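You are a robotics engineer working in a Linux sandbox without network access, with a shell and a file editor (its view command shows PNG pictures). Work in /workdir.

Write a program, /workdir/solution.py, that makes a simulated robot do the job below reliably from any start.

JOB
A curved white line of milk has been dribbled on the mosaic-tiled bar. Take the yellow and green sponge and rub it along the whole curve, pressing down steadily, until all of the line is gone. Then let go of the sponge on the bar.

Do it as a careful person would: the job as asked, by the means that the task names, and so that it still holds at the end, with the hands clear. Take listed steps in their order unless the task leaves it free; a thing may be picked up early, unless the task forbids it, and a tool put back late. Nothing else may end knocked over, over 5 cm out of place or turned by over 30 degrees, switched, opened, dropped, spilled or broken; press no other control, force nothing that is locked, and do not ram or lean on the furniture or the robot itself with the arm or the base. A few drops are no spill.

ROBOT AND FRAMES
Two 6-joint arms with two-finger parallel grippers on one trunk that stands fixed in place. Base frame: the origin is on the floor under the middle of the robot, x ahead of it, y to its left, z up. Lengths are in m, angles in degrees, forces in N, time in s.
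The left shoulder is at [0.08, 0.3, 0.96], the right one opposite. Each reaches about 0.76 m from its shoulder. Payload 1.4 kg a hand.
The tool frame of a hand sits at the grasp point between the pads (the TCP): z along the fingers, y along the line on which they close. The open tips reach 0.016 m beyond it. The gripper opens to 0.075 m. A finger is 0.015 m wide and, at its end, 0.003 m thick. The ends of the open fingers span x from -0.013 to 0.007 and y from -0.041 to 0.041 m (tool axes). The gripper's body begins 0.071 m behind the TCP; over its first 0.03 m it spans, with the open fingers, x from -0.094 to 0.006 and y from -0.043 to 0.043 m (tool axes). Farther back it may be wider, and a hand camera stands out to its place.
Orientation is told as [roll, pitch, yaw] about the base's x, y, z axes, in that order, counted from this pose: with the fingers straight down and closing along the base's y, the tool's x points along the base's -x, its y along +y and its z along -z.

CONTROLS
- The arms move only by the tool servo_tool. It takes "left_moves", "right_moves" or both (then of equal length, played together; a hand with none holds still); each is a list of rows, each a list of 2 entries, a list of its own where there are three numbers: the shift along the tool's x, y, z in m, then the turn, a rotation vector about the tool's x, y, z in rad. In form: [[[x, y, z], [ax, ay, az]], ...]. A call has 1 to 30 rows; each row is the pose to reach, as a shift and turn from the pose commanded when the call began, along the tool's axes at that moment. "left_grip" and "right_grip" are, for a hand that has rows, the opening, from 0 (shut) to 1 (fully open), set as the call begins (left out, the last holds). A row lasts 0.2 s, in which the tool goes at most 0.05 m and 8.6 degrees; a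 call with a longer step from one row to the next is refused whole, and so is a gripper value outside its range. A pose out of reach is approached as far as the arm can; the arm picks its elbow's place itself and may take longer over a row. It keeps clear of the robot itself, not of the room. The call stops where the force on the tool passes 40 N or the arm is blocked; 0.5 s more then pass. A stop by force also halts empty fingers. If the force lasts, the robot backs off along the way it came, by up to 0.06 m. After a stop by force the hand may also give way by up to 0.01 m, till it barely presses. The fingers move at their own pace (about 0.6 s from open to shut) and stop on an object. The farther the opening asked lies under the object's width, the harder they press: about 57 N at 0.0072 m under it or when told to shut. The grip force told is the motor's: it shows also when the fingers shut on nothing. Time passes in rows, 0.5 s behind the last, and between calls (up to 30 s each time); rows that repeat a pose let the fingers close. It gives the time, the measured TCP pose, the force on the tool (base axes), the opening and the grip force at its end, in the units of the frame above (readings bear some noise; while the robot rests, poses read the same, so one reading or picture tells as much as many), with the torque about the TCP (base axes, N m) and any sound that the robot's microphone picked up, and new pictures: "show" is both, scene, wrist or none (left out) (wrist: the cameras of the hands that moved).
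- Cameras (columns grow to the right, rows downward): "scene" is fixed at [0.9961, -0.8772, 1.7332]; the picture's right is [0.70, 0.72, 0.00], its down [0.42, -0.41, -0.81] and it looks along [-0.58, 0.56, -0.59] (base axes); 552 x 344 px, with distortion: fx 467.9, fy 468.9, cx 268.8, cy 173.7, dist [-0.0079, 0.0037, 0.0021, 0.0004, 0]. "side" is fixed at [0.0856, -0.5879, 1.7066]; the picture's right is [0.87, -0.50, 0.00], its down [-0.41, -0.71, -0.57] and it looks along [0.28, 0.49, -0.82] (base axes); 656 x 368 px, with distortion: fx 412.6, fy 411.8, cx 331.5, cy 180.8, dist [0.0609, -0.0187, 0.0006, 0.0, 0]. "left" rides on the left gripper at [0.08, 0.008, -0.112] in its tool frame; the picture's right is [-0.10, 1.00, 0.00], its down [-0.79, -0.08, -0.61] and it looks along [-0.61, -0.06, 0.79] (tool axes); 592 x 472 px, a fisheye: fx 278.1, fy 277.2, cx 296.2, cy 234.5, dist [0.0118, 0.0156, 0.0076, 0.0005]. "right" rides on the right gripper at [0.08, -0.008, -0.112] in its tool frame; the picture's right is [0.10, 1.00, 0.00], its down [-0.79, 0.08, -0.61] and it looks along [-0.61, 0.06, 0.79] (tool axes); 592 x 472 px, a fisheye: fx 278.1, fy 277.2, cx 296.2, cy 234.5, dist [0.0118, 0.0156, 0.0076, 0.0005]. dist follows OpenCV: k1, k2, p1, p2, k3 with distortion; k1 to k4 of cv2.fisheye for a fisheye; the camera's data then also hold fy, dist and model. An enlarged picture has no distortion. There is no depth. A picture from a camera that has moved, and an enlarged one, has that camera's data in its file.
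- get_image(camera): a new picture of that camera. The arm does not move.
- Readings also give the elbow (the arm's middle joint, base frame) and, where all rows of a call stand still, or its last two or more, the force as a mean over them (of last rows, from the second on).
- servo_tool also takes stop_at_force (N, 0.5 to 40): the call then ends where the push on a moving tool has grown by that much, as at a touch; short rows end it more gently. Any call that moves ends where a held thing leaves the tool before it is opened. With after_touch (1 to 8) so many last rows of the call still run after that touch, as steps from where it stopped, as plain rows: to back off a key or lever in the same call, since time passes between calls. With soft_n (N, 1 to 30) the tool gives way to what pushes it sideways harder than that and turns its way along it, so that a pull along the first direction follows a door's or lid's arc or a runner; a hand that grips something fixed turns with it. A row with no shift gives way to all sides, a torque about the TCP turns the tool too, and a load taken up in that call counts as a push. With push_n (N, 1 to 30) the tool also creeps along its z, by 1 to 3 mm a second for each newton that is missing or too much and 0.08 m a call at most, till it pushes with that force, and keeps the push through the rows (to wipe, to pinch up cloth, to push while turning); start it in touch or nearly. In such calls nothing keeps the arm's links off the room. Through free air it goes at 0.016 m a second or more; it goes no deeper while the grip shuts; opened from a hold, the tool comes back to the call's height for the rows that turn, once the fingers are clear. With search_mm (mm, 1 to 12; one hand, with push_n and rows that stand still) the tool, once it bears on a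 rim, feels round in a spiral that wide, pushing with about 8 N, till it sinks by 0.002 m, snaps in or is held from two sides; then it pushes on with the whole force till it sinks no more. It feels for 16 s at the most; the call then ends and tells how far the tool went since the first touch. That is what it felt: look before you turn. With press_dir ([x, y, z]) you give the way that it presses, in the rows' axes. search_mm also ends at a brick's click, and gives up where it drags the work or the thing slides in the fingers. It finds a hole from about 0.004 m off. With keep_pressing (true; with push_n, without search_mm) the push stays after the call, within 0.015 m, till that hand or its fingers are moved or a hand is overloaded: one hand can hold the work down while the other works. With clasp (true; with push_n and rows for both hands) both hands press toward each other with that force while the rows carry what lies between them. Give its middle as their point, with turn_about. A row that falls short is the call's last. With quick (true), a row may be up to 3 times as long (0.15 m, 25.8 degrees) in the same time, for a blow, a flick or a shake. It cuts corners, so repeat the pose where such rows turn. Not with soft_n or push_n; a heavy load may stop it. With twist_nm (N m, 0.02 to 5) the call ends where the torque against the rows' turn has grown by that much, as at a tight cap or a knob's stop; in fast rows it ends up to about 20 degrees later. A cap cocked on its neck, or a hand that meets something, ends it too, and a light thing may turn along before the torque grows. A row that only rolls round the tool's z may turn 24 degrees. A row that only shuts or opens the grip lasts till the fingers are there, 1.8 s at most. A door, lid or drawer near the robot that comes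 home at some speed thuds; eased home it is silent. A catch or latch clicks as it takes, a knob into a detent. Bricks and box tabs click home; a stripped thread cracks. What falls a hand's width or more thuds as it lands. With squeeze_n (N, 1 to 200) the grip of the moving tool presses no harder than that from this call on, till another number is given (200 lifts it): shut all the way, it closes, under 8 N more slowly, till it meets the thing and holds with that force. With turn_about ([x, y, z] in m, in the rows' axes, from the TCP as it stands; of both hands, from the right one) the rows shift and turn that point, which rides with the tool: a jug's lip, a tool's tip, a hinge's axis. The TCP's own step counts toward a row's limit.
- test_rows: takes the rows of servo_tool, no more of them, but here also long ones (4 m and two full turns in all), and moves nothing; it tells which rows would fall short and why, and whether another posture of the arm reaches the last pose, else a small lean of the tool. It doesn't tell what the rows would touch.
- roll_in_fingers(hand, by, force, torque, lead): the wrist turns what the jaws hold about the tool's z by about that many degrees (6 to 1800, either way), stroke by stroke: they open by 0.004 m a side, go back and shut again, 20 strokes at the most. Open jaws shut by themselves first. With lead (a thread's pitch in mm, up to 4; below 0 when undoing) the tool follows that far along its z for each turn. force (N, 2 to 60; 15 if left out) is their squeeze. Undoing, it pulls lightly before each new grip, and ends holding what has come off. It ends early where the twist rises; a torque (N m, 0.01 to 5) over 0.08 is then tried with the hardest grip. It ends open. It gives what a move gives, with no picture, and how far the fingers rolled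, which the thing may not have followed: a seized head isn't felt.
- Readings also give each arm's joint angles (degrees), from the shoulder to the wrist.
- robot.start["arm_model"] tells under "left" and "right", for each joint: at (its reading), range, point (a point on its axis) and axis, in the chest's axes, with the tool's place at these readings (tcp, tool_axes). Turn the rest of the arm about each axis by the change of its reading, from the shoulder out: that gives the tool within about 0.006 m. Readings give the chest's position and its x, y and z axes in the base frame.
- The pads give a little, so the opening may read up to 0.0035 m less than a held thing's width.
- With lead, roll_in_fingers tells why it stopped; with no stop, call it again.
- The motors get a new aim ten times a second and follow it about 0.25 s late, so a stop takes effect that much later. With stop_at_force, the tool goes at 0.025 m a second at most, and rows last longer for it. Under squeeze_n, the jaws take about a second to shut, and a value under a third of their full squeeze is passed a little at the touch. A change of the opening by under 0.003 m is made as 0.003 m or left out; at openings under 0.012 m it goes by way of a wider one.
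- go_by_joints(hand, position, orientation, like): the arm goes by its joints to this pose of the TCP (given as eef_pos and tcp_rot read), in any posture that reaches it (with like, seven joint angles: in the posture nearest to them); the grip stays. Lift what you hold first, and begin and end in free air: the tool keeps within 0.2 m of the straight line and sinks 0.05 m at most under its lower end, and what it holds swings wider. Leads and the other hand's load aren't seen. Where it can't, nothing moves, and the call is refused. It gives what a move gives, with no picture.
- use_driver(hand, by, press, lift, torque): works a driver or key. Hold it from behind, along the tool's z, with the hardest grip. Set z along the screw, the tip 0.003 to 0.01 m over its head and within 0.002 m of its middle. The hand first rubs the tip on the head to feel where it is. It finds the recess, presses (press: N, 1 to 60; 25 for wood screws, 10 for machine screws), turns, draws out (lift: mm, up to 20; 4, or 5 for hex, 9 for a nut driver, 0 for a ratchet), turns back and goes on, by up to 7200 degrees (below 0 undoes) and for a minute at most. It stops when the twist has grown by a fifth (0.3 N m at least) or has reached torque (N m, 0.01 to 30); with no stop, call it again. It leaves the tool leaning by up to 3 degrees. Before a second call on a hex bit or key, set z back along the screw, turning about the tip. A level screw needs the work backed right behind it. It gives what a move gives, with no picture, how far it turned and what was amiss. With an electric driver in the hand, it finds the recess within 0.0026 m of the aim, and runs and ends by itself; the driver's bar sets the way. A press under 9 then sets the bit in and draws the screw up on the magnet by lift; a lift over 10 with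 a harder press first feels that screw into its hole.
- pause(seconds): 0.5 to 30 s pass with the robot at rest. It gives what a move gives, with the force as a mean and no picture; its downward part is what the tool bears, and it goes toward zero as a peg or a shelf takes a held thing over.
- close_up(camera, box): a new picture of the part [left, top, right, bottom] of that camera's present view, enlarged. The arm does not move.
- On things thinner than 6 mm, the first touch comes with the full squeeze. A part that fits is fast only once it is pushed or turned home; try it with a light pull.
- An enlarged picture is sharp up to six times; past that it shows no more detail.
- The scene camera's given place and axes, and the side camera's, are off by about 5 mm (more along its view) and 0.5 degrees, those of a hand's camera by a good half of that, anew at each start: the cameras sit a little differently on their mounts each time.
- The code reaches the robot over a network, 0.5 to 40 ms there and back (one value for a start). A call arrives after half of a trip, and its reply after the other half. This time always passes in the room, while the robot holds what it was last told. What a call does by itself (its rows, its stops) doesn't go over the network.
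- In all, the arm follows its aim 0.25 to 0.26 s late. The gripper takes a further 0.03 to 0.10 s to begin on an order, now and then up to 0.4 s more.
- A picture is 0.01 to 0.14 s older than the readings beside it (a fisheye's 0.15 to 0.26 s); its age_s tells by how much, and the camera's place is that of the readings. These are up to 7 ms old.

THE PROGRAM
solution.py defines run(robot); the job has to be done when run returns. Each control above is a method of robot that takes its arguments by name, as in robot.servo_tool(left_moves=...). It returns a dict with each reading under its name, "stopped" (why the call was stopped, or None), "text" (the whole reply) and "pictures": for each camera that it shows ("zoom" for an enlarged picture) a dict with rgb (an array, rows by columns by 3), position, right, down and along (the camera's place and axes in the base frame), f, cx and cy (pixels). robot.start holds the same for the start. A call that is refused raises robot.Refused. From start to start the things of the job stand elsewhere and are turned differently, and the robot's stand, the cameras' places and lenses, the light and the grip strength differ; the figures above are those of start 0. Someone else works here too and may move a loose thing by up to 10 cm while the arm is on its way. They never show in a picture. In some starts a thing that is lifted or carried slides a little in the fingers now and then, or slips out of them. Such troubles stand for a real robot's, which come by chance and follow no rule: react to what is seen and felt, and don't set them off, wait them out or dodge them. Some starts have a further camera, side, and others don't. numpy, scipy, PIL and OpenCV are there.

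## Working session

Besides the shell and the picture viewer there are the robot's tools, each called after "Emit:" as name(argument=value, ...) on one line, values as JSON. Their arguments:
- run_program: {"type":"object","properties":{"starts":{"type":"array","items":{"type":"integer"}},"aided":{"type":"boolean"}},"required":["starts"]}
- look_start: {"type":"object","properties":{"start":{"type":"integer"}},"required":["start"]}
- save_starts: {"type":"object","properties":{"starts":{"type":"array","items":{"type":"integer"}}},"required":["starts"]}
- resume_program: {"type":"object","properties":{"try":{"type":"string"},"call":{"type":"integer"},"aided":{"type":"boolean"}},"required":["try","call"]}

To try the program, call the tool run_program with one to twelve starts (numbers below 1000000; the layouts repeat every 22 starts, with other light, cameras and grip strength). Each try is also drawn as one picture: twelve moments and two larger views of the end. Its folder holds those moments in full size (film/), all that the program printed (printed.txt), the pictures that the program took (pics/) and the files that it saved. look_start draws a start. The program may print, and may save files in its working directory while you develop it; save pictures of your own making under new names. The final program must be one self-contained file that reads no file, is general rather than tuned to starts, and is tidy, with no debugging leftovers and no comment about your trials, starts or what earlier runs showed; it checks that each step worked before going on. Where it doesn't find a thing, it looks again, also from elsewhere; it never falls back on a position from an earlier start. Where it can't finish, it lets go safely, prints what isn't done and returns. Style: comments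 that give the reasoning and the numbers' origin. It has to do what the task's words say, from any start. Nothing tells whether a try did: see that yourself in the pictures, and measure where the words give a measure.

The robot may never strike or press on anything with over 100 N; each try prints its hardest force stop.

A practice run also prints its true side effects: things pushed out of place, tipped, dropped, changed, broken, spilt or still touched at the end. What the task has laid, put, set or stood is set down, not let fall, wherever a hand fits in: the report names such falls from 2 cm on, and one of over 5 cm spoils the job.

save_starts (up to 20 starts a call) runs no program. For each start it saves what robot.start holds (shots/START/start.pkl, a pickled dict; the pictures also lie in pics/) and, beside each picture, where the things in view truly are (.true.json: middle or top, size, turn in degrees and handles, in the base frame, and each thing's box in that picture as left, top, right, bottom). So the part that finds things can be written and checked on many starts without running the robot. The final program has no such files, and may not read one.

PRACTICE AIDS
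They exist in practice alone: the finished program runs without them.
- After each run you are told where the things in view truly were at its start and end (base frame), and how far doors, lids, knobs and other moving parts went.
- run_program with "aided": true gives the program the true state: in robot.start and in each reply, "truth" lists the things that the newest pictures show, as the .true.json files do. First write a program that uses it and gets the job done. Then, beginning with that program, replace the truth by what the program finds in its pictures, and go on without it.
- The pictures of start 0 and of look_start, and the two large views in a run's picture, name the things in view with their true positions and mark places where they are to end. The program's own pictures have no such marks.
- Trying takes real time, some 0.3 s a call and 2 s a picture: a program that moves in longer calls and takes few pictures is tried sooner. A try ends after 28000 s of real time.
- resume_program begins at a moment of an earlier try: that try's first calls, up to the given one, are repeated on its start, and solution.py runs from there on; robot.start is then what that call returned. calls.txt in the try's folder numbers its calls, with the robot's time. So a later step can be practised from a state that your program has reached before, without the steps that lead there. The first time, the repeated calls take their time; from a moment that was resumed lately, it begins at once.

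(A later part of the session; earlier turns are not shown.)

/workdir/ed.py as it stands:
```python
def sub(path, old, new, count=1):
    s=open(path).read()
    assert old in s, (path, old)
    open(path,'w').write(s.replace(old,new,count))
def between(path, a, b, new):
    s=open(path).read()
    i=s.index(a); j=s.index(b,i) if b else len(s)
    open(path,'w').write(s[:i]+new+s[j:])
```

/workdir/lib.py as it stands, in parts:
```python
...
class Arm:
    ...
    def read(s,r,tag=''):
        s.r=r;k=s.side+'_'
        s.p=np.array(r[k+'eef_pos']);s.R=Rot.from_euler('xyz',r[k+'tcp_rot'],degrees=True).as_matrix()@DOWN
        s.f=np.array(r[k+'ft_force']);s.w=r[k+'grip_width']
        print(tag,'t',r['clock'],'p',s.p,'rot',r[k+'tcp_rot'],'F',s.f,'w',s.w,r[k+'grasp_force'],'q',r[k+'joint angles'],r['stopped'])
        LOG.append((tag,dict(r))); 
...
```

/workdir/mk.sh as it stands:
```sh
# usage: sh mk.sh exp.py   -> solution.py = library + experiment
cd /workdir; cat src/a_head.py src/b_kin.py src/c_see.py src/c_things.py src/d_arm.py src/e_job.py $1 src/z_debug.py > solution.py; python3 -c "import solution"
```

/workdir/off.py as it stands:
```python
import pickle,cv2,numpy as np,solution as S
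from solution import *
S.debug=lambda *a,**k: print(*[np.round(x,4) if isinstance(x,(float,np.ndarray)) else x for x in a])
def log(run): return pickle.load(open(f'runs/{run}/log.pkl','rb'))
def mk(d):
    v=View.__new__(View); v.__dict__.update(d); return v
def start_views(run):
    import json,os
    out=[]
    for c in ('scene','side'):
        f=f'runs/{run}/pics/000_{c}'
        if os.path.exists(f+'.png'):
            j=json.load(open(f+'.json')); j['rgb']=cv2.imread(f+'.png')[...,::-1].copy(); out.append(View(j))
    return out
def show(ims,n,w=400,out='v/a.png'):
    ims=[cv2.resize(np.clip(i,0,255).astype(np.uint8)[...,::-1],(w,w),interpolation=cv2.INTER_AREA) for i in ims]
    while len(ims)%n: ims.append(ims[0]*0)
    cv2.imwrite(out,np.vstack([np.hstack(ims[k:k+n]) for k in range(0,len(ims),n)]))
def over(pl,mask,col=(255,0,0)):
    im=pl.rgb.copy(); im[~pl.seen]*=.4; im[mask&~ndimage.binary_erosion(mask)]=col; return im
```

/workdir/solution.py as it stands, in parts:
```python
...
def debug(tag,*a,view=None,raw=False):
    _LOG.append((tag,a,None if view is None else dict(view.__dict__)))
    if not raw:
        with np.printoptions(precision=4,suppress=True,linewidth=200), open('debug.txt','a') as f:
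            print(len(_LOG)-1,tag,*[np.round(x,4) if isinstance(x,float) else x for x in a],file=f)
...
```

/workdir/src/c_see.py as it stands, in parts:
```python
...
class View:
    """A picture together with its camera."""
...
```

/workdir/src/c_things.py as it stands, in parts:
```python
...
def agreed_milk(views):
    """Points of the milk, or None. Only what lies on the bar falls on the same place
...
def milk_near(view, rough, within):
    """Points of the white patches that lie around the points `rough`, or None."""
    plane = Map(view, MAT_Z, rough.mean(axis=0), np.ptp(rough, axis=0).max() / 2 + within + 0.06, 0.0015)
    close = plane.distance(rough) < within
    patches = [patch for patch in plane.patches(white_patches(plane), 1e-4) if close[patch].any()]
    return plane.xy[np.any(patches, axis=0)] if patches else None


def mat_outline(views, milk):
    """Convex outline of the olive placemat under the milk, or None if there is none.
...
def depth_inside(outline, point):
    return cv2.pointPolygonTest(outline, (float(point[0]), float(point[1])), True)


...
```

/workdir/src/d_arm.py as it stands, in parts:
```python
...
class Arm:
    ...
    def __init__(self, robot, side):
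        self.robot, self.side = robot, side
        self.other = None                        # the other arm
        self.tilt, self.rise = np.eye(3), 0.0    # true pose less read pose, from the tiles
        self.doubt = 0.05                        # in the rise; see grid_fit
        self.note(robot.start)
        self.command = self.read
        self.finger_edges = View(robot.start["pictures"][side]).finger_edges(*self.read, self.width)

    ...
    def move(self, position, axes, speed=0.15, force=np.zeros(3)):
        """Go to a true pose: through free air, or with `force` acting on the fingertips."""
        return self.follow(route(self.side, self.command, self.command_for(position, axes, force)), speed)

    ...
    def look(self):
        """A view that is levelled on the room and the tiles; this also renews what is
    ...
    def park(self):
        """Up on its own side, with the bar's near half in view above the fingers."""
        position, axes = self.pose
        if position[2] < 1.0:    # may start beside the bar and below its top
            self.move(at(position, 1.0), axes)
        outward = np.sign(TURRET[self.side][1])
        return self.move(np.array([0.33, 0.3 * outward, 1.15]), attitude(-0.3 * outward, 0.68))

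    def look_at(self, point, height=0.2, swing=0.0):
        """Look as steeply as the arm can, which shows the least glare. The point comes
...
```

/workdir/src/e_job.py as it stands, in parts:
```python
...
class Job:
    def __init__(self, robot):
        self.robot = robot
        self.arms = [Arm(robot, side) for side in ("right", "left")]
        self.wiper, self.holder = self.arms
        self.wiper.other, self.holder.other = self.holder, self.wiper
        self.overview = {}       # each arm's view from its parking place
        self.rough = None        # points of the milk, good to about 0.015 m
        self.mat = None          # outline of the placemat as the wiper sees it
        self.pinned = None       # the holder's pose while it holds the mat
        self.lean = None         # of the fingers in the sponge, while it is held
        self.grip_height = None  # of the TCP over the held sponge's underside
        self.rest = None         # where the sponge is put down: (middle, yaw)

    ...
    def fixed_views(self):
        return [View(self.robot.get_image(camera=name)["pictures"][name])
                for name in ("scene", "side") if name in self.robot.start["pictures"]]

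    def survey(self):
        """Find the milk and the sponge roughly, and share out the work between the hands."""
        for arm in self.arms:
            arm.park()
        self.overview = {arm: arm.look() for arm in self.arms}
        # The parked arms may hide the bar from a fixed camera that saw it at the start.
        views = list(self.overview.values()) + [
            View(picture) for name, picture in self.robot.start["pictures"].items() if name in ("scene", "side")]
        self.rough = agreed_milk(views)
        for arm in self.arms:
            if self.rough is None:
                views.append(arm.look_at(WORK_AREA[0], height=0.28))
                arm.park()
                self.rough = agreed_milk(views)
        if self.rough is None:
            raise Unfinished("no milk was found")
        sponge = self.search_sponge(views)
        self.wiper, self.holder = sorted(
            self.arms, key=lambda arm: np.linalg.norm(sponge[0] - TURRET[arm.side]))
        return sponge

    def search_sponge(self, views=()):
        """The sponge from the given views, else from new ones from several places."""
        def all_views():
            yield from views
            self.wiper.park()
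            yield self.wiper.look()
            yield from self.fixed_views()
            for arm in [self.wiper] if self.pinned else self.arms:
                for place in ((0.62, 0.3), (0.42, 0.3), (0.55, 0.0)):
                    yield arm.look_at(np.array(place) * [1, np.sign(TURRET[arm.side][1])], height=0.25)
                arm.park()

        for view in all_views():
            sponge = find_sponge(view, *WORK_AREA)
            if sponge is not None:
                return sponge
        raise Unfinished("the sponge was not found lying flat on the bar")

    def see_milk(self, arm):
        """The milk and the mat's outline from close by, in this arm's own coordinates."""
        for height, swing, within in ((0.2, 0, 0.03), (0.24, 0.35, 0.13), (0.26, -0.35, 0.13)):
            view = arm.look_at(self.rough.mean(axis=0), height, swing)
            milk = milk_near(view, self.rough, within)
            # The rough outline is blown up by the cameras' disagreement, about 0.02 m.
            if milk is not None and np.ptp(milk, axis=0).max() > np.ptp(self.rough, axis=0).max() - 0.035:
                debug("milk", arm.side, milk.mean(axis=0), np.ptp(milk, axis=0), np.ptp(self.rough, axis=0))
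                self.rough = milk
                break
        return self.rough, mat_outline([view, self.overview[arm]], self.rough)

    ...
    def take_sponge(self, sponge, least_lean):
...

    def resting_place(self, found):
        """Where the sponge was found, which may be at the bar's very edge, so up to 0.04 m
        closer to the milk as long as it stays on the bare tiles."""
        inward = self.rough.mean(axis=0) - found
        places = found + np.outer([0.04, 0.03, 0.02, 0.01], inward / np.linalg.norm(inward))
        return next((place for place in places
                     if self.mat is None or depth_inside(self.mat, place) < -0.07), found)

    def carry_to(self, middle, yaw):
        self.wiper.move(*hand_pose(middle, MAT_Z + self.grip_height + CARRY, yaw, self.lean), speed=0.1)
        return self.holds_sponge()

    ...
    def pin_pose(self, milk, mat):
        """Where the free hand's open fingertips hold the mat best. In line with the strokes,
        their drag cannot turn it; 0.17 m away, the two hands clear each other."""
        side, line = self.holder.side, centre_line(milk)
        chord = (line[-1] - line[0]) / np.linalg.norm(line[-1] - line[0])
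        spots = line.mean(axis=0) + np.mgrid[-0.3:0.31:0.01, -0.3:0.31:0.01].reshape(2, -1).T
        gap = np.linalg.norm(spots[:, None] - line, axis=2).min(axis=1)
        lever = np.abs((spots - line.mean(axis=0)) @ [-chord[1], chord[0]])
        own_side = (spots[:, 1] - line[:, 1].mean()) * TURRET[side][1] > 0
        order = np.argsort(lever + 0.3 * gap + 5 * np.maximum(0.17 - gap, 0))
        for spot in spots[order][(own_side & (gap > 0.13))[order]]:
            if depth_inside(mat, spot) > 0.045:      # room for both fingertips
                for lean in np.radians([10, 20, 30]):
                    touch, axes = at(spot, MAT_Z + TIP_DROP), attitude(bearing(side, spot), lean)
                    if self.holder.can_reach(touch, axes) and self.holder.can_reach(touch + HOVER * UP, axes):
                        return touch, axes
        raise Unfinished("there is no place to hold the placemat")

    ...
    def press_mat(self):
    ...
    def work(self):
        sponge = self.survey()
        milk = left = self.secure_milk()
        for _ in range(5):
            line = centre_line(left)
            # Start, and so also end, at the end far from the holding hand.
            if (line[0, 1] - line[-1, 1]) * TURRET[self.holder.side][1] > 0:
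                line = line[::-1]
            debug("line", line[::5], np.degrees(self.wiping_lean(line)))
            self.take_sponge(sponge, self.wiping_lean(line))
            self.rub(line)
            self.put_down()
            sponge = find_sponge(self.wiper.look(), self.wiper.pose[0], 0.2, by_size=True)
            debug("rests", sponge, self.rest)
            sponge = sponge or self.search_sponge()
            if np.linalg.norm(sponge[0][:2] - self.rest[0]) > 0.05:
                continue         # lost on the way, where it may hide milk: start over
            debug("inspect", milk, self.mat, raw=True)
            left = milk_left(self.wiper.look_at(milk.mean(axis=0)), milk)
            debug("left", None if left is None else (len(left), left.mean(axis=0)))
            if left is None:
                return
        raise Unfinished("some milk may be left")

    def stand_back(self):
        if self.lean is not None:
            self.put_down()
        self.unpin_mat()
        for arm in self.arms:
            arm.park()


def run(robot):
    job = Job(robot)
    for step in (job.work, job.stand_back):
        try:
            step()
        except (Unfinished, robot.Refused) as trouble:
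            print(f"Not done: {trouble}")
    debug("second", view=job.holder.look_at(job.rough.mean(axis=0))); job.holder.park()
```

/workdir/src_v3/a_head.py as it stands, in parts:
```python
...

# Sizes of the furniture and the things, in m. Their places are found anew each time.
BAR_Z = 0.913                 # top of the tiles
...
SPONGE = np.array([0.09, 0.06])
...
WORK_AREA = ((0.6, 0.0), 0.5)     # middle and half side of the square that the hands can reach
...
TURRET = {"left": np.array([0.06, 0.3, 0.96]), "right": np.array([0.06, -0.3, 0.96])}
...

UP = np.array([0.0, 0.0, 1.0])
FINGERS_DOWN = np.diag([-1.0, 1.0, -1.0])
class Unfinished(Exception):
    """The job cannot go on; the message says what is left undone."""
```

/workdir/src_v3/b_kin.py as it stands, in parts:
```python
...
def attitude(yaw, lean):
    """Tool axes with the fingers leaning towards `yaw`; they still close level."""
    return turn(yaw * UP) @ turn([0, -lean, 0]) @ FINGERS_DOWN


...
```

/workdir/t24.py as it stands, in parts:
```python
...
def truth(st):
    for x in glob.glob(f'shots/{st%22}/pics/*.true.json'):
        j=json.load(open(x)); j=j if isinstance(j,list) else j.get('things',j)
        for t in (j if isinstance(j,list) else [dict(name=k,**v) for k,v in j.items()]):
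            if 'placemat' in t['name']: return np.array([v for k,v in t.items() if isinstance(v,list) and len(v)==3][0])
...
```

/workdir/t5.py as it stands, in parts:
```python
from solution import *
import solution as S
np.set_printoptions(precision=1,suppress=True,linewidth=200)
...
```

View /workdir/v/a.png

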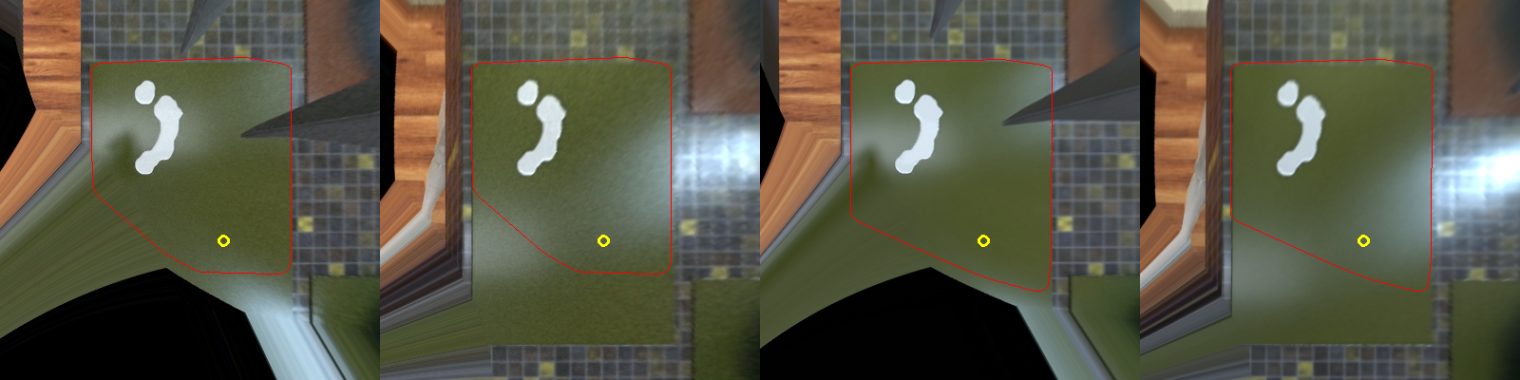

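```bash
cd /workdir && cat > t27.py <<'E'
from off import *
import glob,sys
from t24 import truth
S.debug=lambda *a,**k:None
for run in sorted(glob.glob('runs/019*')+glob.glob('runs/021*')+glob.glob('runs/022*')+glob.glob('runs/025*')):
    L=log(run[5:]); tags=[t for t,a,v in L]; mat=truth(int(run.split('start')[1]))
    j=[i for i,(t,a,_) in enumerate(L) if t=='milk' and a[0]=='left'][0]
    v=mk(L[j-1][2]); ov=[mk(v) for t,a,v in L if t=='look'][:2]; sv=start_views(run[5:])
    milk=milk_near(v,L[j][1][1][None]+np.array([[0,0],[0,.05],[0,-.05],[.02,0]]),.05)
    out=[]
    for vs in ([v]+ov+sv,[v]+ov+sv[:1]):
        m=mat_outline(vs,milk)[:,0]-mat[:2]
        out.append((round(cv2.contourArea(m.astype(np.float32)),3),(m.min(0)*1000).round().tolist(),(m.max(0)*1000).round().tolist()))
    print(run[5:],out)
E
python3 t27.py
```

```text
019_start44 [(0.147, [-168.0, -235.0], [162.0, 224.0]), (0.144, [-159.0, -235.0], [162.0, 224.0])]
019_start45 [(0.153, [-177.0, -227.0], [165.0, 244.0]), (0.152, [-177.0, -227.0], [165.0, 244.0])]
019_start46 [(0.155, [-171.0, -248.0], [168.0, 229.0]), (0.149, [-168.0, -248.0], [168.0, 226.0])]
019_start47 [(0.15, [-165.0, -240.0], [165.0, 225.0]), (0.15, [-165.0, -240.0], [165.0, 225.0])]
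019_start48 [(0.147, [-167.0, -232.0], [166.0, 227.0]), (0.145, [-167.0, -232.0], [163.0, 227.0])]
019_start49 [(0.15, [-173.0, -234.0], [166.0, 231.0]), (0.149, [-167.0, -234.0], [166.0, 231.0])]
019_start50 [(0.154, [-174.0, -242.0], [165.0, 235.0]), (0.154, [-174.0, -242.0], [165.0, 235.0])]
019_start51 [(0.147, [-170.0, -235.0], [163.0, 224.0]), (0.144, [-158.0, -235.0], [163.0, 224.0])]
019_start52 [(0.15, [-175.0, -231.0], [164.0, 225.0]), (0.148, [-175.0, -231.0], [161.0, 225.0])]
019_start53 [(0.147, [-160.0, -227.0], [167.0, 238.0]), (0.145, [-154.0, -227.0], [167.0, 238.0])]
019_start54 [(0.151, [-170.0, -235.0], [163.0, 233.0]), (0.148, [-170.0, -235.0], [163.0, 224.0])]
021_start50 [(0.155, [-170.0, -243.0], [166.0, 234.0]), (0.155, [-170.0, -243.0], [166.0, 234.0])]
021_start55 [(0.154, [-172.0, -242.0], [164.0, 238.0]), (0.154, [-172.0, -242.0], [164.0, 238.0])]
021_start56 [(0.153, [-168.0, -244.0], [168.0, 230.0]), (0.149, [-162.0, -244.0], [168.0, 227.0])]
021_start57 [(0.151, [-174.0, -235.0], [165.0, 230.0]), (0.151, [-174.0, -235.0], [165.0, 230.0])]
021_start58 [(0.142, [-162.0, -237.0], [171.0, 228.0]), (0.141, [-159.0, -237.0], [171.0, 228.0])]
021_start59 [(0.151, [-166.0, -237.0], [167.0, 237.0]), (0.15, [-166.0, -237.0], [167.0, 237.0])]
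021_start60 [(0.145, [-164.0, -226.0], [169.0, 224.0]), (0.145, [-164.0, -226.0], [169.0, 224.0])]
021_start61 [(0.154, [-177.0, -237.0], [168.0, 237.0]), (0.15, [-171.0, -237.0], [168.0, 237.0])]
021_start62 [(0.15, [-174.0, -230.0], [165.0, 226.0]), (0.15, [-174.0, -230.0], [165.0, 226.0])]
021_start63 [(0.152, [-167.0, -230.0], [163.0, 238.0]), (0.151, [-167.0, -230.0], [163.0, 238.0])]
021_start64 [(0.147, [-167.0, -232.0], [163.0, 230.0]), (0.147, [-164.0, -232.0], [163.0, 230.0])]
021_start65 [(0.166, [-175.0, -328.0], [170.0, 224.0]), (0.166, [-175.0, -328.0], [170.0, 224.0])]
022_start0 [(0.153, [-175.0, -235.0], [167.0, 227.0]), (0.153, [-175.0, -235.0], [167.0, 227.0])]
022_start1 [(0.147, [-164.0, -229.0], [163.0, 233.0]), (0.146, [-164.0, -229.0], [163.0, 233.0])]
022_start13 [(0.147, [-165.0, -240.0], [165.0, 225.0]), (0.14, [-165.0, -240.0], [162.0, 225.0])]
022_start2 [(0.145, [-168.0, -232.0], [156.0, 230.0]), (0.145, [-168.0, -232.0], [156.0, 230.0])]
022_start3 [(0.158, [-171.0, -242.0], [180.0, 229.0]), (0.158, [-171.0, -242.0], [180.0, 229.0])]
022_start4 [(0.153, [-165.0, -230.0], [171.0, 244.0]), (0.153, [-165.0, -230.0], [171.0, 244.0])]
022_start6 [(0.155, [-168.0, -244.0], [165.0, 242.0]), (0.155, [-168.0, -244.0], [165.0, 242.0])]
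022_start9 [(0.147, [-159.0, -229.0], [165.0, 236.0]), (0.147, [-159.0, -229.0], [165.0, 236.0])]
025_start10 [(0.14, [-158.0, -226.0], [160.0, 221.0]), (0.123, [-158.0, -226.0], [160.0, 221.0])]
025_start16 [(0.146, [-158.0, -228.0], [169.0, 237.0]), (0.145, [-155.0, -228.0], [169.0, 237.0])]
025_start18 [(0.153, [-171.0, -231.0], [168.0, 234.0]), (0.152, [-168.0, -231.0], [168.0, 234.0])]
025_start6 [(0.155, [-167.0, -244.0], [166.0, 242.0]), (0.155, [-167.0, -244.0], [166.0, 242.0])]
```

```bash
cd /workdir && python3 - <<'E'
from ed import *
J='src/e_job.py'
sub(J,'''        self.overview = {}       # each arm's view from its parking place
''','''        self.views = []          # of the whole bar, from the parked hands and the fixed cameras
''')
between(J,'    def survey(self):','    def search_sponge','''    def survey(self):
        """Find the milk and the sponge roughly, and share out the work between the hands."""
        for arm in self.arms:
            arm.park()
        # The parked arms may hide the bar from a fixed camera that saw it at the start.
        self.views = [arm.look() for arm in self.arms] + [
            View(picture) for name, picture in self.robot.start["pictures"].items() if name in FIXED_CAMERAS]
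        self.rough = agreed_milk(self.views)
        for arm in self.arms:
            if self.rough is None:
                self.views.append(arm.look_at(WORK_AREA[0], height=0.28))
                arm.park()
                self.rough = agreed_milk(self.views)
        if self.rough is None:
            raise Unfinished("no milk was found")
        sponge = self.search_sponge(self.views)
        self.wiper, self.holder = sorted(
            self.arms, key=lambda arm: np.linalg.norm(sponge[0] - TURRET[arm.side]))
        return sponge

''')
sub(J,'for name in ("scene", "side") if name in','for name in FIXED_CAMERAS if name in')
sub(J,'mat_outline([view, self.overview[arm]], self.rough)','mat_outline([view] + self.views, self.rough)')
between(J,'    def resting_place','    def carry_to','''    def resting_place(self, found):
        """A spot on the bare tiles near where the sponge was found. That may be the bar's
        very edge, so up to 0.04 m closer to the milk; or the mat, so out along the bar."""
        inward = self.rough.mean(axis=0) - found
        shifts = np.vstack([np.outer([0.04, 0.03, 0.02, 0.01], inward / np.linalg.norm(inward)),
                            np.outer(np.arange(0, 0.25, 0.01), [0, self.wiper.outward])])
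        clear = np.linalg.norm(SPONGE) / 2
        return next((place for place in found + shifts
                     if self.mat is None or depth_inside(self.mat, place) < -clear), found)

''')
sub(J,'np.array(place) * [1, np.sign(TURRET[arm.side][1])]','np.array(place) * [1, arm.outward]')
sub(J,'* TURRET[side][1] > 0','* self.holder.outward > 0')
sub(J,'* TURRET[self.holder.side][1] > 0','* self.holder.outward > 0')
between(J,'def run(robot):','    debug("second"','''def run(robot):
    job = Job(robot)
    for step, purpose in ((job.work, "wiping up the milk"), (job.stand_back, "letting go and standing back")):
        try:
            step()
        except (Unfinished, robot.Refused) as trouble:
            print(f"Not done: {purpose} ({trouble})")
''')
A='src/d_arm.py'
sub(A,'''        self.other = None                        # the other arm
''','''        self.outward = np.sign(TURRET[side][1])  # its own side, along y
        self.other = None                        # the other arm
''')
sub(A,'''        outward = np.sign(TURRET[self.side][1])
        return self.move(np.array([0.33, 0.3 * outward, 1.15]), attitude(-0.3 * outward, 0.68))''','''        self.move(np.array([0.33, 0.3 * self.outward, 1.15]), attitude(-0.3 * self.outward, 0.68))''')
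H='src/a_head.py'
sub(H,'''UP = np.array''','''FIXED_CAMERAS = ("scene", "side")                   # the second is not always there
UP = np.array''')
sub(H,'''"""The job cannot go on; the message says what is left undone."""''','''"""The job cannot go on; the message says why."""''')
E
cat > final.sh <<'E'
cd /workdir
cat src/a_head.py src/b_kin.py src/c_see.py src/c_things.py src/d_arm.py src/e_job.py | grep -v 'debug(' > solution.py
python3 - <<'P'
import re
s=open('solution.py').read()
s=re.sub(r'\n{4,}','\n\n\n',s).rstrip()+'\n'
open('solution.py','w').write(s)
P
python3 -c "import solution"; python3 -m pyflakes solution.py 2>&1 | head; awk 'length>120{print FILENAME": "FNR": "length}' solution.py; wc -l solution.py
E
sh final.sh; sed -n '/^# -* the job/,$p' solution.py
```

```text
python3.13: No module named pyflakes
1077 solution.py
# ---------------------------------------------------------------- the job

def hand_pose(middle, z, yaw, lean):
    """The tool pose that has the held sponge's middle over a point. Leaning fingers bite
    ahead of the TCP; a steep lean means a far line, where a grip further back adds reach."""
    ahead = np.interp(lean, LEANS[[0, -1]], [0.004, 0.014])
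    return at(middle, z) - ahead * heading(yaw), attitude(yaw, lean)


def tip_pose(point, yaw, lean):
    axes = attitude(yaw, lean)
    return point - TIP * axes[:, 2], axes


def backed_off(position, axes, height=HOVER):
    """Back along the fingers until the tool is that much higher."""
    return position + axes[:, 2] * height / axes[2, 2], axes


class Job:
    def __init__(self, robot):
        self.robot = robot
        self.arms = [Arm(robot, side) for side in ("right", "left")]
        self.wiper, self.holder = self.arms
        self.wiper.other, self.holder.other = self.holder, self.wiper
        self.views = []          # of the whole bar, from the parked hands and the fixed cameras
        self.rough = None        # points of the milk, good to about 0.015 m
        self.mat = None          # outline of the placemat as the wiper sees it
        self.pinned = None       # the holder's pose while it holds the mat
        self.lean = None         # of the fingers in the sponge, while it is held
        self.grip_height = None  # of the TCP over the held sponge's underside
        self.rest = None         # where the sponge is put down: (middle, yaw)

    # ------------------------------------------------------------ looking

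    def fixed_views(self):
        return [View(self.robot.get_image(camera=name)["pictures"][name])
                for name in FIXED_CAMERAS if name in self.robot.start["pictures"]]

    def survey(self):
        """Find the milk and the sponge roughly, and share out the work between the hands."""
        for arm in self.arms:
            arm.park()
        # The parked arms may hide the bar from a fixed camera that saw it at the start.
        self.views = [arm.look() for arm in self.arms] + [
            View(picture) for name, picture in self.robot.start["pictures"].items() if name in FIXED_CAMERAS]
        self.rough = agreed_milk(self.views)
        for arm in self.arms:
            if self.rough is None:
                self.views.append(arm.look_at(WORK_AREA[0], height=0.28))
                arm.park()
                self.rough = agreed_milk(self.views)
        if self.rough is None:
            raise Unfinished("no milk was found")
        sponge = self.search_sponge(self.views)
        self.wiper, self.holder = sorted(
            self.arms, key=lambda arm: np.linalg.norm(sponge[0] - TURRET[arm.side]))
        return sponge

    def search_sponge(self, views=()):
        """The sponge from the given views, else from new ones from several places."""
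        def all_views():
            yield from views
            self.wiper.park()
            yield self.wiper.look()
            yield from self.fixed_views()
            for arm in [self.wiper] if self.pinned else self.arms:
                for place in ((0.62, 0.3), (0.42, 0.3), (0.55, 0.0)):
                    yield arm.look_at(np.array(place) * [1, arm.outward], height=0.25)
                arm.park()

        for view in all_views():
            sponge = find_sponge(view, *WORK_AREA)
            if sponge is not None:
                return sponge
        raise Unfinished("the sponge was not found lying flat on the bar")

    def see_milk(self, arm):
        """The milk and the mat's outline from close by, in this arm's own coordinates."""
        for height, swing, within in ((0.2, 0, 0.03), (0.24, 0.35, 0.13), (0.26, -0.35, 0.13)):
            view = arm.look_at(self.rough.mean(axis=0), height, swing)
            milk = milk_near(view, self.rough, within)
            # The rough outline is blown up by the cameras' disagreement, about 0.02 m.
            if milk is not None and np.ptp(milk, axis=0).max() > np.ptp(self.rough, axis=0).max() - 0.035:
                self.rough = milk
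                break
        return self.rough, mat_outline([view] + self.views, self.rough)

    # ------------------------------------------------------------ the sponge

    def in_reach(self, position, axes, spare=0.0):
        """Can the wiper come down to this pose from above, even if it lay `spare` farther?"""
        position = position + spare * heading(bearing(self.wiper.side, position))
        return all(self.wiper.can_reach(*pose) for pose in (
            (position, axes), (position + CARRY * UP, axes), backed_off(position, axes)))

    def wiping_lean(self, line):
        """The least lean of the fingers with which the sponge reaches the whole line."""
        yaw = bearing(self.wiper.side, line.mean(axis=0))
        return next((lean for lean in LEANS if all(
            self.in_reach(*hand_pose(point, GRIP_Z, yaw, lean)) for point in line)), LEANS[-1])

    def plan_grip(self, top, yaw, least_lean):
        """(yaw, lean) of a grip across the sponge's short side with the fingers closing
        level, or None. The lean is kept for wiping, so the sponge stays flat."""
        away = bearing(self.wiper.side, top)
        way = away + skew(yaw - away)
        return next(((way, lean) for lean in LEANS[LEANS >= least_lean]
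                     if self.in_reach(*hand_pose(top, GRIP_Z, way, lean), spare=0.01)), None)

    def settle_over(self, sponge, aim):
        """Hover over the pose aim(top, yaw) and correct by sight until the sponge lies as
        expected; it may have been moved meanwhile. Returns (the sponge as last seen or
        None, the pose or None). The descent is thus measured from the hand itself."""
        arm, pose = self.wiper, aim(*sponge)
        for attempt in range(5):
            hover = backed_off(*pose)
            near = attempt and np.linalg.norm(hover[0] - arm.pose[0]) < 0.02
            (arm.nudge if near else arm.move)(*hover)
            expected, sponge = sponge, find_sponge(arm.look(), sponge[0], 0.2, by_size=True)
            if sponge is None:
                break
            pose = aim(*sponge)
            miss = pose[1].T @ (backed_off(*pose)[0] - arm.pose[0])
            twist = Rotation.from_matrix(pose[1].T @ arm.pose[1]).magnitude()
            # The jaws clear the sponge by 0.0075 m a side; the descent mends the rest.
            if abs(miss[1]) < 0.004 and np.linalg.norm(miss) < 0.012 and twist < 0.06:
                return sponge, pose
            if np.linalg.norm(sponge[0] - expected[0]) > 0.04 or not self.in_reach(*pose):
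                break
        return sponge, None

    def slide_sponge(self, sponge, least_lean):
        """Far out, the wrist can only grip a sponge that points at the robot. So two
        fingertips are pressed into its top to turn it that way and, if need be, to draw
        it closer. They sit just beyond its middle: much nearer, friction rolls it over."""
        arm = self.wiper
        away = bearing(arm.side, sponge[0])
        crosswise = skew(sponge[1] - away)

        def tips(top):
            return top + 0.004 * heading(away) - 0.003 * UP

        # The hand swings evenly about its bearing, where it reaches farthest.
        plans = [(twist, lean) for twist in crosswise * np.array([0.9, 0.6, 0.3, 0]) for lean in LEANS]
        twist, lean = next(((twist, lean) for twist, lean in plans if self.in_reach(
            *tip_pose(tips(sponge[0]), away + twist / 2, lean), spare=0.01)), (0, LEANS[-1]))
        sponge, pose = self.settle_over(sponge, lambda top, _: tip_pose(tips(top), away + twist / 2, lean))
        if pose is not None:
            (top, yaw), inward = sponge, -heading(away)
            needed = next((way for way in np.arange(0, 0.15, 0.01)
                           if self.plan_grip(top + (way - 0.01) * inward, yaw - twist, least_lean)), 0.15)
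            # The bar surely reaches as near as the mat or the milk that lie on it.
            near_edge = (self.rough if self.mat is None else self.mat)[..., 0].min()
            way = np.clip((top[0] - near_edge - SPONGE[0] / 2) / -inward[0], 0, needed)
            arm.set_grip(0.45)
            arm.nudge(*backed_off(*pose, 0.012))
            arm.nudge(*pose)
            # The hand rests a little off its command, and will keep doing so.
            offset = arm.command[0] - arm.read[0]
            for share, pull in ((0.5, 0), (-0.5, 0), (-0.5, way)):
                position, axes = tip_pose(tips(top) + pull * inward + offset, away + share * twist, lean)
                arm.move(position, axes, 0.04, SLIDE_FORCE * (UP - FRICTION * np.sign(pull) * inward))
            arm.move(position, axes, speed=0.05)
            arm.move(*backed_off(position, axes), speed=0.05)
            arm.set_grip(1)
            sponge = find_sponge(arm.look(), top + way * inward, 0.2, by_size=True)
        return sponge

    def straddle(self, position, axes):
        """Lower the open fingers beside the sponge until they feel the bar, then raise
        them to gripping height. False if they land on the sponge instead."""
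        arm = self.wiper
        # A tip that comes down on the rim flips the sponge, so the hand is centred first.
        for _ in range(5):
            arm.nudge(*backed_off(position, axes, 0.03))
            if abs((arm.pose[0] - position) @ axes[:, 1]) < 0.001:
                break
        arm.nudge(position, axes)
        # The picture gives the height to about 0.008 m; another 0.01 m makes a light touch.
        (free, level), height = arm.command, arm.read[0][2]
        arm.follow([(free - (TIP_GAP + 0.018) * UP, level)], 0.04)
        arm.settle()
        # On the foam they would stop 0.025 m higher than on the bar.
        if arm.pose[0][2] > position[2] - TIP_GAP + 0.013:
            arm.move(*backed_off(position, axes), speed=0.05)
            return False
        arm.rise = BAR_Z + TIP_DROP - arm.read[0][2]
        # From where the hand hung free, and then by what the joints' friction has held back.
        goal = free + (arm.read[0][2] + TIP_GAP - height) * UP
        for _ in range(4):
            arm.follow([(goal, level)], 0.04)
            arm.settle()
            if abs(GRIP_Z - arm.pose[0][2]) < 0.002:
                break
            goal = goal + 0.8 * (GRIP_Z - arm.pose[0][2]) * UP
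        return True

    def holds_sponge(self):
        """Under SQUEEZE the foam gives to about 0.04 m; its rim alone, to under 0.01 m."""
        return self.lean is not None and 0.02 < self.wiper.width < 0.055

    def take_sponge(self, sponge, least_lean):
        arm = self.wiper
        for _ in range(8):
            sponge = sponge or self.search_sponge()
            grip = self.plan_grip(*sponge, least_lean)
            if grip is None:
                sponge = self.slide_sponge(sponge, least_lean)
                continue
            way, lean = grip
            sponge, pose = self.settle_over(
                sponge, lambda top, yaw: hand_pose(top, top[2] + GRIP_Z - SPONGE_TOP, way + skew(yaw - way), lean))
            if pose is None or not self.straddle(*pose):
                continue
            arm.set_grip(0, squeeze_n=SQUEEZE)
            self.lean, self.grip_height = lean, arm.pose[0][2] - BAR_Z
            self.rest = self.rest or (self.resting_place(sponge[0][:2]), way)
            arm.move(arm.pose[0] + CARRY * UP, pose[1], speed=0.05)
            if self.holds_sponge():
                return
            self.let_go()
            sponge = None
        raise Unfinished("the sponge could not be gripped")

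    def resting_place(self, found):
        """A spot on the bare tiles near where the sponge was found. That may be the bar's
        very edge, so up to 0.04 m closer to the milk; or the mat, so out along the bar."""
        inward = self.rough.mean(axis=0) - found
        shifts = np.vstack([np.outer([0.04, 0.03, 0.02, 0.01], inward / np.linalg.norm(inward)),
                            np.outer(np.arange(0, 0.25, 0.01), [0, self.wiper.outward])])
        clear = np.linalg.norm(SPONGE) / 2
        return next((place for place in found + shifts
                     if self.mat is None or depth_inside(self.mat, place) < -clear), found)

    def carry_to(self, middle, yaw):
        self.wiper.move(*hand_pose(middle, MAT_Z + self.grip_height + CARRY, yaw, self.lean), speed=0.1)
        return self.holds_sponge()

    def let_go(self):
        """Open the fingers and draw them back, out of the sponge's sides."""
        arm = self.wiper
        arm.set_grip(1)
        self.lean = None
        arm.move(*backed_off(*arm.pose), speed=0.05)

    def put_down(self):
        """Set the sponge on the tiles and only then open the fingers. One that is
        already sliding out is set down on the spot."""
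        arm, (middle, yaw) = self.wiper, self.rest
        if not self.in_reach(*hand_pose(middle, GRIP_Z, yaw, self.lean)):
            yaw = bearing(arm.side, middle)
        if self.holds_sponge() and self.carry_to(middle, yaw):
            # 0.004 m too deep, which the foam takes up, leaves no gap for it to fall.
            down = hand_pose(middle, BAR_Z + self.grip_height - 0.004, yaw, self.lean)
            arm.move(*down, speed=0.04)
            arm.nudge(*down)
        self.let_go()

    # ------------------------------------------------------------ the mat

    def pin_pose(self, milk, mat):
        """Where the free hand's open fingertips hold the mat best. In line with the strokes,
        their drag cannot turn it; 0.17 m away, the two hands clear each other."""
        side, line = self.holder.side, centre_line(milk)
        chord = (line[-1] - line[0]) / np.linalg.norm(line[-1] - line[0])
        spots = line.mean(axis=0) + np.mgrid[-0.3:0.31:0.01, -0.3:0.31:0.01].reshape(2, -1).T
        gap = np.linalg.norm(spots[:, None] - line, axis=2).min(axis=1)
        lever = np.abs((spots - line.mean(axis=0)) @ [-chord[1], chord[0]])
        own_side = (spots[:, 1] - line[:, 1].mean()) * self.holder.outward > 0
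        order = np.argsort(lever + 0.3 * gap + 5 * np.maximum(0.17 - gap, 0))
        for spot in spots[order][(own_side & (gap > 0.13))[order]]:
            if depth_inside(mat, spot) > 0.045:      # room for both fingertips
                for lean in np.radians([10, 20, 30]):
                    touch, axes = at(spot, MAT_Z + TIP_DROP), attitude(bearing(side, spot), lean)
                    if self.holder.can_reach(touch, axes) and self.holder.can_reach(touch + HOVER * UP, axes):
                        return touch, axes
        raise Unfinished("there is no place to hold the placemat")

    def pin_mat(self, milk, mat):
        """Hold the mat down: loose, it slides with the sponge and shakes the milk apart."""
        touch, axes = self.pinned = self.pin_pose(milk, mat)
        self.holder.move(touch + HOVER * UP, axes)
        self.holder.move(touch, axes, speed=0.04)
        self.press_mat()

    def press_mat(self):
        arm = self.holder
        for _ in range(4):
            touch, axes = self.pinned
            arm.move(touch, axes, 0.04, PIN_FORCE * UP)
            arm.settle()
            # A mat lower than thought takes that much from the spring's travel.
            miss = arm.pose[0][2] - touch[2]
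            if abs(miss) < 0.003 and arm.force[2] > 0.6 * PIN_FORCE:
                return
            self.pinned = touch + np.clip(miss - 0.002, -0.015, 0.005) * UP, axes
        if arm.force[2] < 0.3 * PIN_FORCE:
            raise Unfinished("the placemat could not be held down")

    def keep_mat_pinned(self):
        """A stop of the wiping arm takes the pressure off the holding arm as well."""
        if self.pinned and self.holder.force[2] < 0.5 * PIN_FORCE:
            self.press_mat()

    def unpin_mat(self):
        if self.pinned:
            (position, axes), self.pinned = self.pinned, None
            self.holder.move(position, axes, speed=0.05)
            self.holder.move(position + HOVER * UP, axes, speed=0.05)

    # ------------------------------------------------------------ wiping

    def rub(self, line):
        """Stroke to and fro along the line without lifting, until done or the sponge is lost.
        The soft arm is the spring: its command lies 0.03 to 0.06 m below the mat, so the
        force hardly changes with the few mm by which the height is uncertain."""
        arm = self.wiper
        yaw = bearing(arm.side, line.mean(axis=0))
        tangent = np.gradient(ndimage.gaussian_filter1d(line, 2, axis=0, mode="nearest"), axis=0)
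        tangent /= np.linalg.norm(tangent, axis=1, keepdims=True)

        def pose(point):
            # Pressed, the foam gives about 0.005 m.
            return hand_pose(point, MAT_Z + self.grip_height - 0.005, yaw, self.lean)

        def pressing(point, way=np.zeros(2)):
            return arm.command_for(*pose(point), RUB_FORCE * at(-FRICTION * way, 1), self.grip_height)

        if not self.carry_to(line[0], yaw):
            return
        self.keep_mat_pinned()
        arm.follow([arm.command_for(*pose(line[0])), pressing(line[0])], 0.04)
        # What the model of the give misses differs with the way of the stroke, so each way
        # learns a correction of its own from the readings, twice a stroke.
        trims, stops = np.zeros((2, 2)), 0
        for stroke, half in np.ndindex(len(LANES), 2):
            way, trim = (-1) ** stroke, trims[stroke % 2]
            points = line + LANES[stroke] * tangent[:, ::-1] * [-1, 1]
            part = np.array_split(np.arange(len(line))[::way], 2)[half]
            self.keep_mat_pinned()
            done = arm.follow([pressing(points[i] + trim, way * tangent[i]) for i in part], 0.045)
            miss = arm.command_for(*pose(points[part[-1]]))[0] - arm.read[0]
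            if done:
                trim += 0.6 * np.clip(miss[:2], -0.015, 0.015)
            # Far out the arm trails its command so much that it may once pass for blocked.
            stops += not done
            if stops > 2 or not self.holds_sponge():
                break
        # The drag is eased off before the weight, or the sponge would flick as it comes free.
        here = (arm.pose[0] - pose((0, 0))[0])[:2]
        arm.follow(([pressing(here)] if done else []) + [arm.command_for(*pose(here))], 0.05)
        self.carry_to(here, yaw)

    def secure_milk(self):
        """Pin the mat and return the milk as the wiper sees it."""
        for _ in range(3):
            before, mat = self.see_milk(self.holder)
            if mat is None:
                self.holder.park()
            else:
                self.pin_mat(before, mat)
            milk, self.mat = self.see_milk(self.wiper)
            # The two arms disagree by up to 0.025 m; more means that the mat was moved.
            if np.linalg.norm(milk.mean(axis=0) - before.mean(axis=0)) < 0.045:
                return milk
            self.stand_back()
        raise Unfinished("the milk could not be located")

    def work(self):
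        sponge = self.survey()
        milk = left = self.secure_milk()
        for _ in range(5):
            line = centre_line(left)
            # Start, and so also end, at the end far from the holding hand.
            if (line[0, 1] - line[-1, 1]) * self.holder.outward > 0:
                line = line[::-1]
            self.take_sponge(sponge, self.wiping_lean(line))
            self.rub(line)
            self.put_down()
            sponge = find_sponge(self.wiper.look(), self.wiper.pose[0], 0.2, by_size=True)
            sponge = sponge or self.search_sponge()
            if np.linalg.norm(sponge[0][:2] - self.rest[0]) > 0.05:
                continue         # lost on the way, where it may hide milk: start over
            left = milk_left(self.wiper.look_at(milk.mean(axis=0)), milk)
            if left is None:
                return
        raise Unfinished("some milk may be left")

    def stand_back(self):
        if self.lean is not None:
            self.put_down()
        self.unpin_mat()
        for arm in self.arms:
            arm.park()


def run(robot):
    job = Job(robot)
    for step, purpose in ((job.work, "wiping up the milk"), (job.stand_back, "letting go and standing back")):
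        try:
            step()
        except (Unfinished, robot.Refused) as trouble:
            print(f"Not done: {purpose} ({trouble})")
```

```bash
cd /workdir && python3 - <<'E'
from ed import *
J='src/e_job.py'; H='src/a_head.py'
sub(J,'''        self.wiper, self.holder = sorted(
            self.arms, key=lambda arm: np.linalg.norm(sponge[0] - TURRET[arm.side]))
''','''        # The holder needs the side where the mat has room beside the milk. If that is
        # either side, the hand nearer to the sponge wipes.
        mat = mat_outline(self.views, self.rough)
        off_centre = 0 if mat is None else self.rough[:, 1].mean() - (mat[..., 1].min() + mat[..., 1].max()) / 2
        wiping_side = off_centre if abs(off_centre) > 0.05 else sponge[0][1]
        self.holder, self.wiper = sorted(self.arms, key=lambda arm: arm.outward * wiping_side)
''')
sub(J,'''        """Set the sponge on the tiles and only then open the fingers. One that is
        already sliding out is set down on the spot."""''','''        """Set the sponge on the tiles and only then open the fingers. One that has all
        but slid out already hangs down to the bar, and is released on the spot."""''')
sub(J,'''    def press_mat(self):
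''','''    def press_mat(self):
        """Lean the fingertips on the mat until the readings show the force."""
''')
sub(J,'"""Lean the fingertips on the mat until','"""Press the fingertips on the mat until')
sub(J,'''    def take_sponge(self, sponge, least_lean):
''','''    def take_sponge(self, sponge, least_lean):
        """Grip and lift the sponge, first turning it if the wrist cannot get round it."""
''')
sub(J,'''    def work(self):
''','''    def work(self):
        """Wipe, put the sponge down and look, until no milk is left."""
''')
sub(J,'''    def stand_back(self):
''','''    def stand_back(self):
        """Free both hands and raise them clear of the bar."""
''')
sub(H,'# Sizes of the furniture and the things, in m. Their places are found anew each time.','# Measured sizes of the bar and the things, in m. Their places are found by sight.')
E
sh final.sh; python3 - <<'E'
import ast,re
s=open('/workdir/solution.py').read(); t=ast.parse(s)
names=set()
for n in ast.walk(t):
    if isinstance(n,(ast.FunctionDef,ast.ClassDef)): names.add(n.name)
    if isinstance(n,ast.Name) and isinstance(n.ctx,ast.Store): names.add(n.id)
    if isinstance(n,ast.alias): names.add(n.asname or n.name)
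    if isinstance(n,ast.Attribute) and isinstance(n.ctx,ast.Store): names.add(n.attr)
print([n for n in names if len(re.findall(r'\b'+n+r'\b',s))<2])
# locals stored but never loaded
for f in ast.walk(t):
    if isinstance(f,ast.FunctionDef):
        st={n.id for n in ast.walk(f) if isinstance(n,ast.Name) and isinstance(n.ctx,ast.Store)}|{a.arg for a in f.args.args}
        ld={n.id for n in ast.walk(f) if isinstance(n,ast.Name) and isinstance(n.ctx,ast.Load)}
        if st-ld-{'_'}: print(f.name,st-ld-{'_'})
E
cp solution.py final_a.py; grep -c debug solution.py
```

```text
python3.13: No module named pyflakes
1085 solution.py
[]
0
```

Emit:
run_program(starts=[66,67,68,69,70,71,72,73,74,75,76])

```text
start 66: the program ran to its end; ended at 133 s after 74 calls; force stops 0; side effects: none; picture: runs/026_start66/film.png
truly, at the start (base frame, m): sponge middle [0.49, -0.244, 0.929]; placemat middle [0.495, 0.107, 0.914], turned -90.0 degrees; mug middle [0.129, 0.607, 0.961], turned -130.0 degrees; coffee bean jar middle [0.22, 0.74, 0.973], turned -90.0 degrees
truly, at the end (base frame, m): sponge middle [0.483, -0.2, 0.929]; placemat middle [0.494, 0.11, 0.914], turned -90.0 degrees; mug middle [0.129, 0.607, 0.961], turned -130.0 degrees

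start 67: the program ran to its end; ended at 147 s after 80 calls; force stops 0; side effects: none; picture: runs/026_start67/film.png
truly, at the start (base frame, m): sponge middle [0.627, -0.196, 0.929]; placemat middle [0.645, 0.157, 0.914], turned -90.0 degrees; mug middle [0.279, 0.657, 0.961], turned -130.0 degrees
truly, at the end (base frame, m): sponge middle [0.621, -0.17, 0.929]; mug middle [0.279, 0.657, 0.961], turned -130.0 degrees; placemat middle [0.645, 0.158, 0.914], turned -90.0 degrees

start 68: the program ran to its end; ended at 134 s after 70 calls; force stops 0; side effects: none; picture: runs/026_start68/film.png
truly, at the start (base frame, m): sponge middle [0.594, -0.261, 0.929]; mug middle [0.129, 0.657, 0.961], turned -130.0 degrees; coffee bean jar middle [0.22, 0.79, 0.973], turned -90.0 degrees; ground coffee glass middle [0.36, 0.82, 0.951], turned -90.0 degrees; placemat middle [0.495, 0.157, 0.914], turned -90.0 degrees
truly, at the end (base frame, m): sponge middle [0.575, -0.225, 0.929]; placemat middle [0.495, 0.159, 0.914], turned -90.0 degrees

start 69: the program ran to its end; ended at 119 s after 65 calls; force stops 0; side effects: none; picture: runs/026_start69/film.png
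truly, at the start (base frame, m): sponge middle [0.451, -0.287, 0.929]; mug middle [0.129, 0.557, 0.961], turned -130.0 degrees; placemat middle [0.495, 0.057, 0.914], turned -90.0 degrees; coffee bean jar middle [0.22, 0.69, 0.973], turned -90.0 degrees; ground coffee glass middle [0.36, 0.72, 0.951], turned -90.0 degrees
truly, at the end (base frame, m): sponge middle [0.45, -0.247, 0.929]; placemat middle [0.494, 0.06, 0.914], turned -90.0 degrees; mug middle [0.129, 0.557, 0.961], turned -130.0 degrees; coffee bean jar middle [0.22, 0.69, 0.973], turned -90.0 degrees

start 70: the program ran to its end; ended at 123 s after 60 calls; force stops 0; side effects: none; picture: runs/026_start70/film.png
truly, at the start (base frame, m): sponge middle [0.553, -0.332, 0.929]; placemat middle [0.545, 0.107, 0.914], turned -90.0 degrees; mug middle [0.179, 0.607, 0.961], turned -130.0 degrees; coffee bean jar middle [0.27, 0.74, 0.973], turned -90.0 degrees
truly, at the end (base frame, m): sponge middle [0.549, -0.293, 0.929]; placemat middle [0.545, 0.11, 0.914], turned -90.0 degrees; mug middle [0.179, 0.607, 0.961], turned -130.0 degrees

start 71: the program ran to its end; ended at 132 s after 71 calls; force stops 0; side effects: none; picture: runs/026_start71/film.png
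truly, at the start (base frame, m): sponge middle [0.571, -0.225, 0.929]; placemat middle [0.545, 0.157, 0.914], turned -90.0 degrees; mug middle [0.179, 0.657, 0.961], turned -130.0 degrees
truly, at the end (base frame, m): sponge middle [0.562, -0.187, 0.929]; placemat middle [0.544, 0.16, 0.914], turned -90.0 degrees; mug middle [0.179, 0.657, 0.961], turned -130.0 degrees

start 72: the program ran to its end; ended at 121 s after 63 calls; force stops 0; side effects: none; picture: runs/026_start72/film.png
truly, at the start (base frame, m): sponge middle [0.421, -0.213, 0.929]; mug middle [0.129, 0.557, 0.961], turned -130.0 degrees; placemat middle [0.495, 0.057, 0.914], turned -90.0 degrees; coffee bean jar middle [0.22, 0.69, 0.973], turned -90.0 degrees; ground coffee glass middle [0.36, 0.72, 0.951], turned -90.0 degrees
truly, at the end (base frame, m): sponge middle [0.42, -0.232, 0.929]; placemat middle [0.494, 0.06, 0.914], turned -90.0 degrees; mug middle [0.129, 0.557, 0.961], turned -130.0 degrees; coffee bean jar middle [0.22, 0.69, 0.973], turned -90.0 degrees

start 73: the program ran to its end; ended at 117 s after 64 calls; force stops 0; side effects: none; picture: runs/026_start73/film.png
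truly, at the start (base frame, m): sponge middle [0.434, -0.176, 0.929]; placemat middle [0.495, 0.107, 0.914], turned -90.0 degrees
truly, at the end (base frame, m): sponge middle [0.436, -0.186, 0.929]; placemat middle [0.495, 0.108, 0.914], turned -90.0 degrees

start 74: the program ran to its end; ended at 118 s after 60 calls; force stops 0; side effects: none; picture: runs/026_start74/film.png
truly, at the start (base frame, m): sponge middle [0.532, -0.261, 0.929]; placemat middle [0.495, 0.107, 0.914], turned -90.0 degrees; mug middle [0.129, 0.607, 0.961], turned -130.0 degrees
truly, at the end (base frame, m): sponge middle [0.52, -0.223, 0.929]; placemat middle [0.494, 0.108, 0.914], turned -90.0 degrees

start 75: the program ran to its end; ended at 149 s after 79 calls; force stops 0; side effects: none; picture: runs/026_start75/film.png
truly, at the start (base frame, m): sponge middle [0.634, -0.136, 0.929]; placemat middle [0.545, 0.257, 0.914], turned -90.0 degrees
truly, at the end (base frame, m): sponge middle [0.611, -0.111, 0.929]; placemat middle [0.542, 0.26, 0.914], turned -90.0 degrees

start 76: the program ran to its end; ended at 140 s after 75 calls; force stops 0; side effects: none; picture: runs/026_start76/film.png
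truly, at the start (base frame, m): sponge middle [0.609, -0.318, 0.929]; placemat middle [0.495, 0.107, 0.914], turned -90.0 degrees; mug middle [0.129, 0.607, 0.961], turned -130.0 degrees
truly, at the end (base frame, m): sponge middle [0.589, -0.271, 0.929]; placemat middle [0.494, 0.108, 0.914], turned -90.0 degrees; mug middle [0.129, 0.607, 0.961], turned -130.0 degrees
```

```bash
cd /workdir && cmp solution.py final_a.py && ls runs/026_start66/film runs/026_start66/pics | tr '\n' ' ' && cat runs/026_start*/printed.txt | wc -c && cat > chk.py <<'E'
import sys,glob,cv2,numpy as np
runs=sorted(glob.glob('runs/'+sys.argv[1]+'_*'),key=lambda r:int(r.split('start')[1]))[int(sys.argv[2]):int(sys.argv[3])]
rows=[]
for r in runs:
    right=sorted(glob.glob(r+'/pics/*_right.png'))
    film=sorted(glob.glob(r+'/film/*.png'))
    big=cv2.imread(r+'/film.png')
    def fit(im,w,h=260): return cv2.resize(im,(w,h),interpolation=cv2.INTER_AREA)
    hand=lambda f: fit(cv2.imread(f)[:300,60:530],400)
    row=[hand(right[2]),hand(right[-1]),fit(big[600:,:640],416),fit(big[600:,640+60:-60],340)]
    cv2.putText(row[0],r[5:]+' before',(5,20),0,.6,(0,255,255),2); cv2.putText(row[1],'after',(5,20),0,.6,(0,255,255),2)
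    rows.append(np.hstack(row))
cv2.imwrite(sys.argv[4],np.vstack(rows))
E
python3 chk.py 026 0 6 v/a.png; python3 chk.py 026 6 12 v/b.png
```

```text
runs/026_start66/film: 00_0s.png 01_13s.png 02_24s.png 03_35s.png 04_46s.png 05_60s.png 06_65s.png 07_79s.png 08_94s.png 09_109s.png 10_123s.png 11_133s.png  runs/026_start66/pics: 000_left.json 000_left.png 000_right.json 000_right.png 000_scene.json 000_scene.png 000_side.json 000_side.png 005_right.json 005_right.png 007_left.json 007_left.png 011_left.json 011_left.png 020_right.json 020_right.png 024_right.json 024_right.png 037_right.json 037_right.png 041_right.json 041_right.png 084_right.json 084_right.png 088_right.json 088_right.png 0
```

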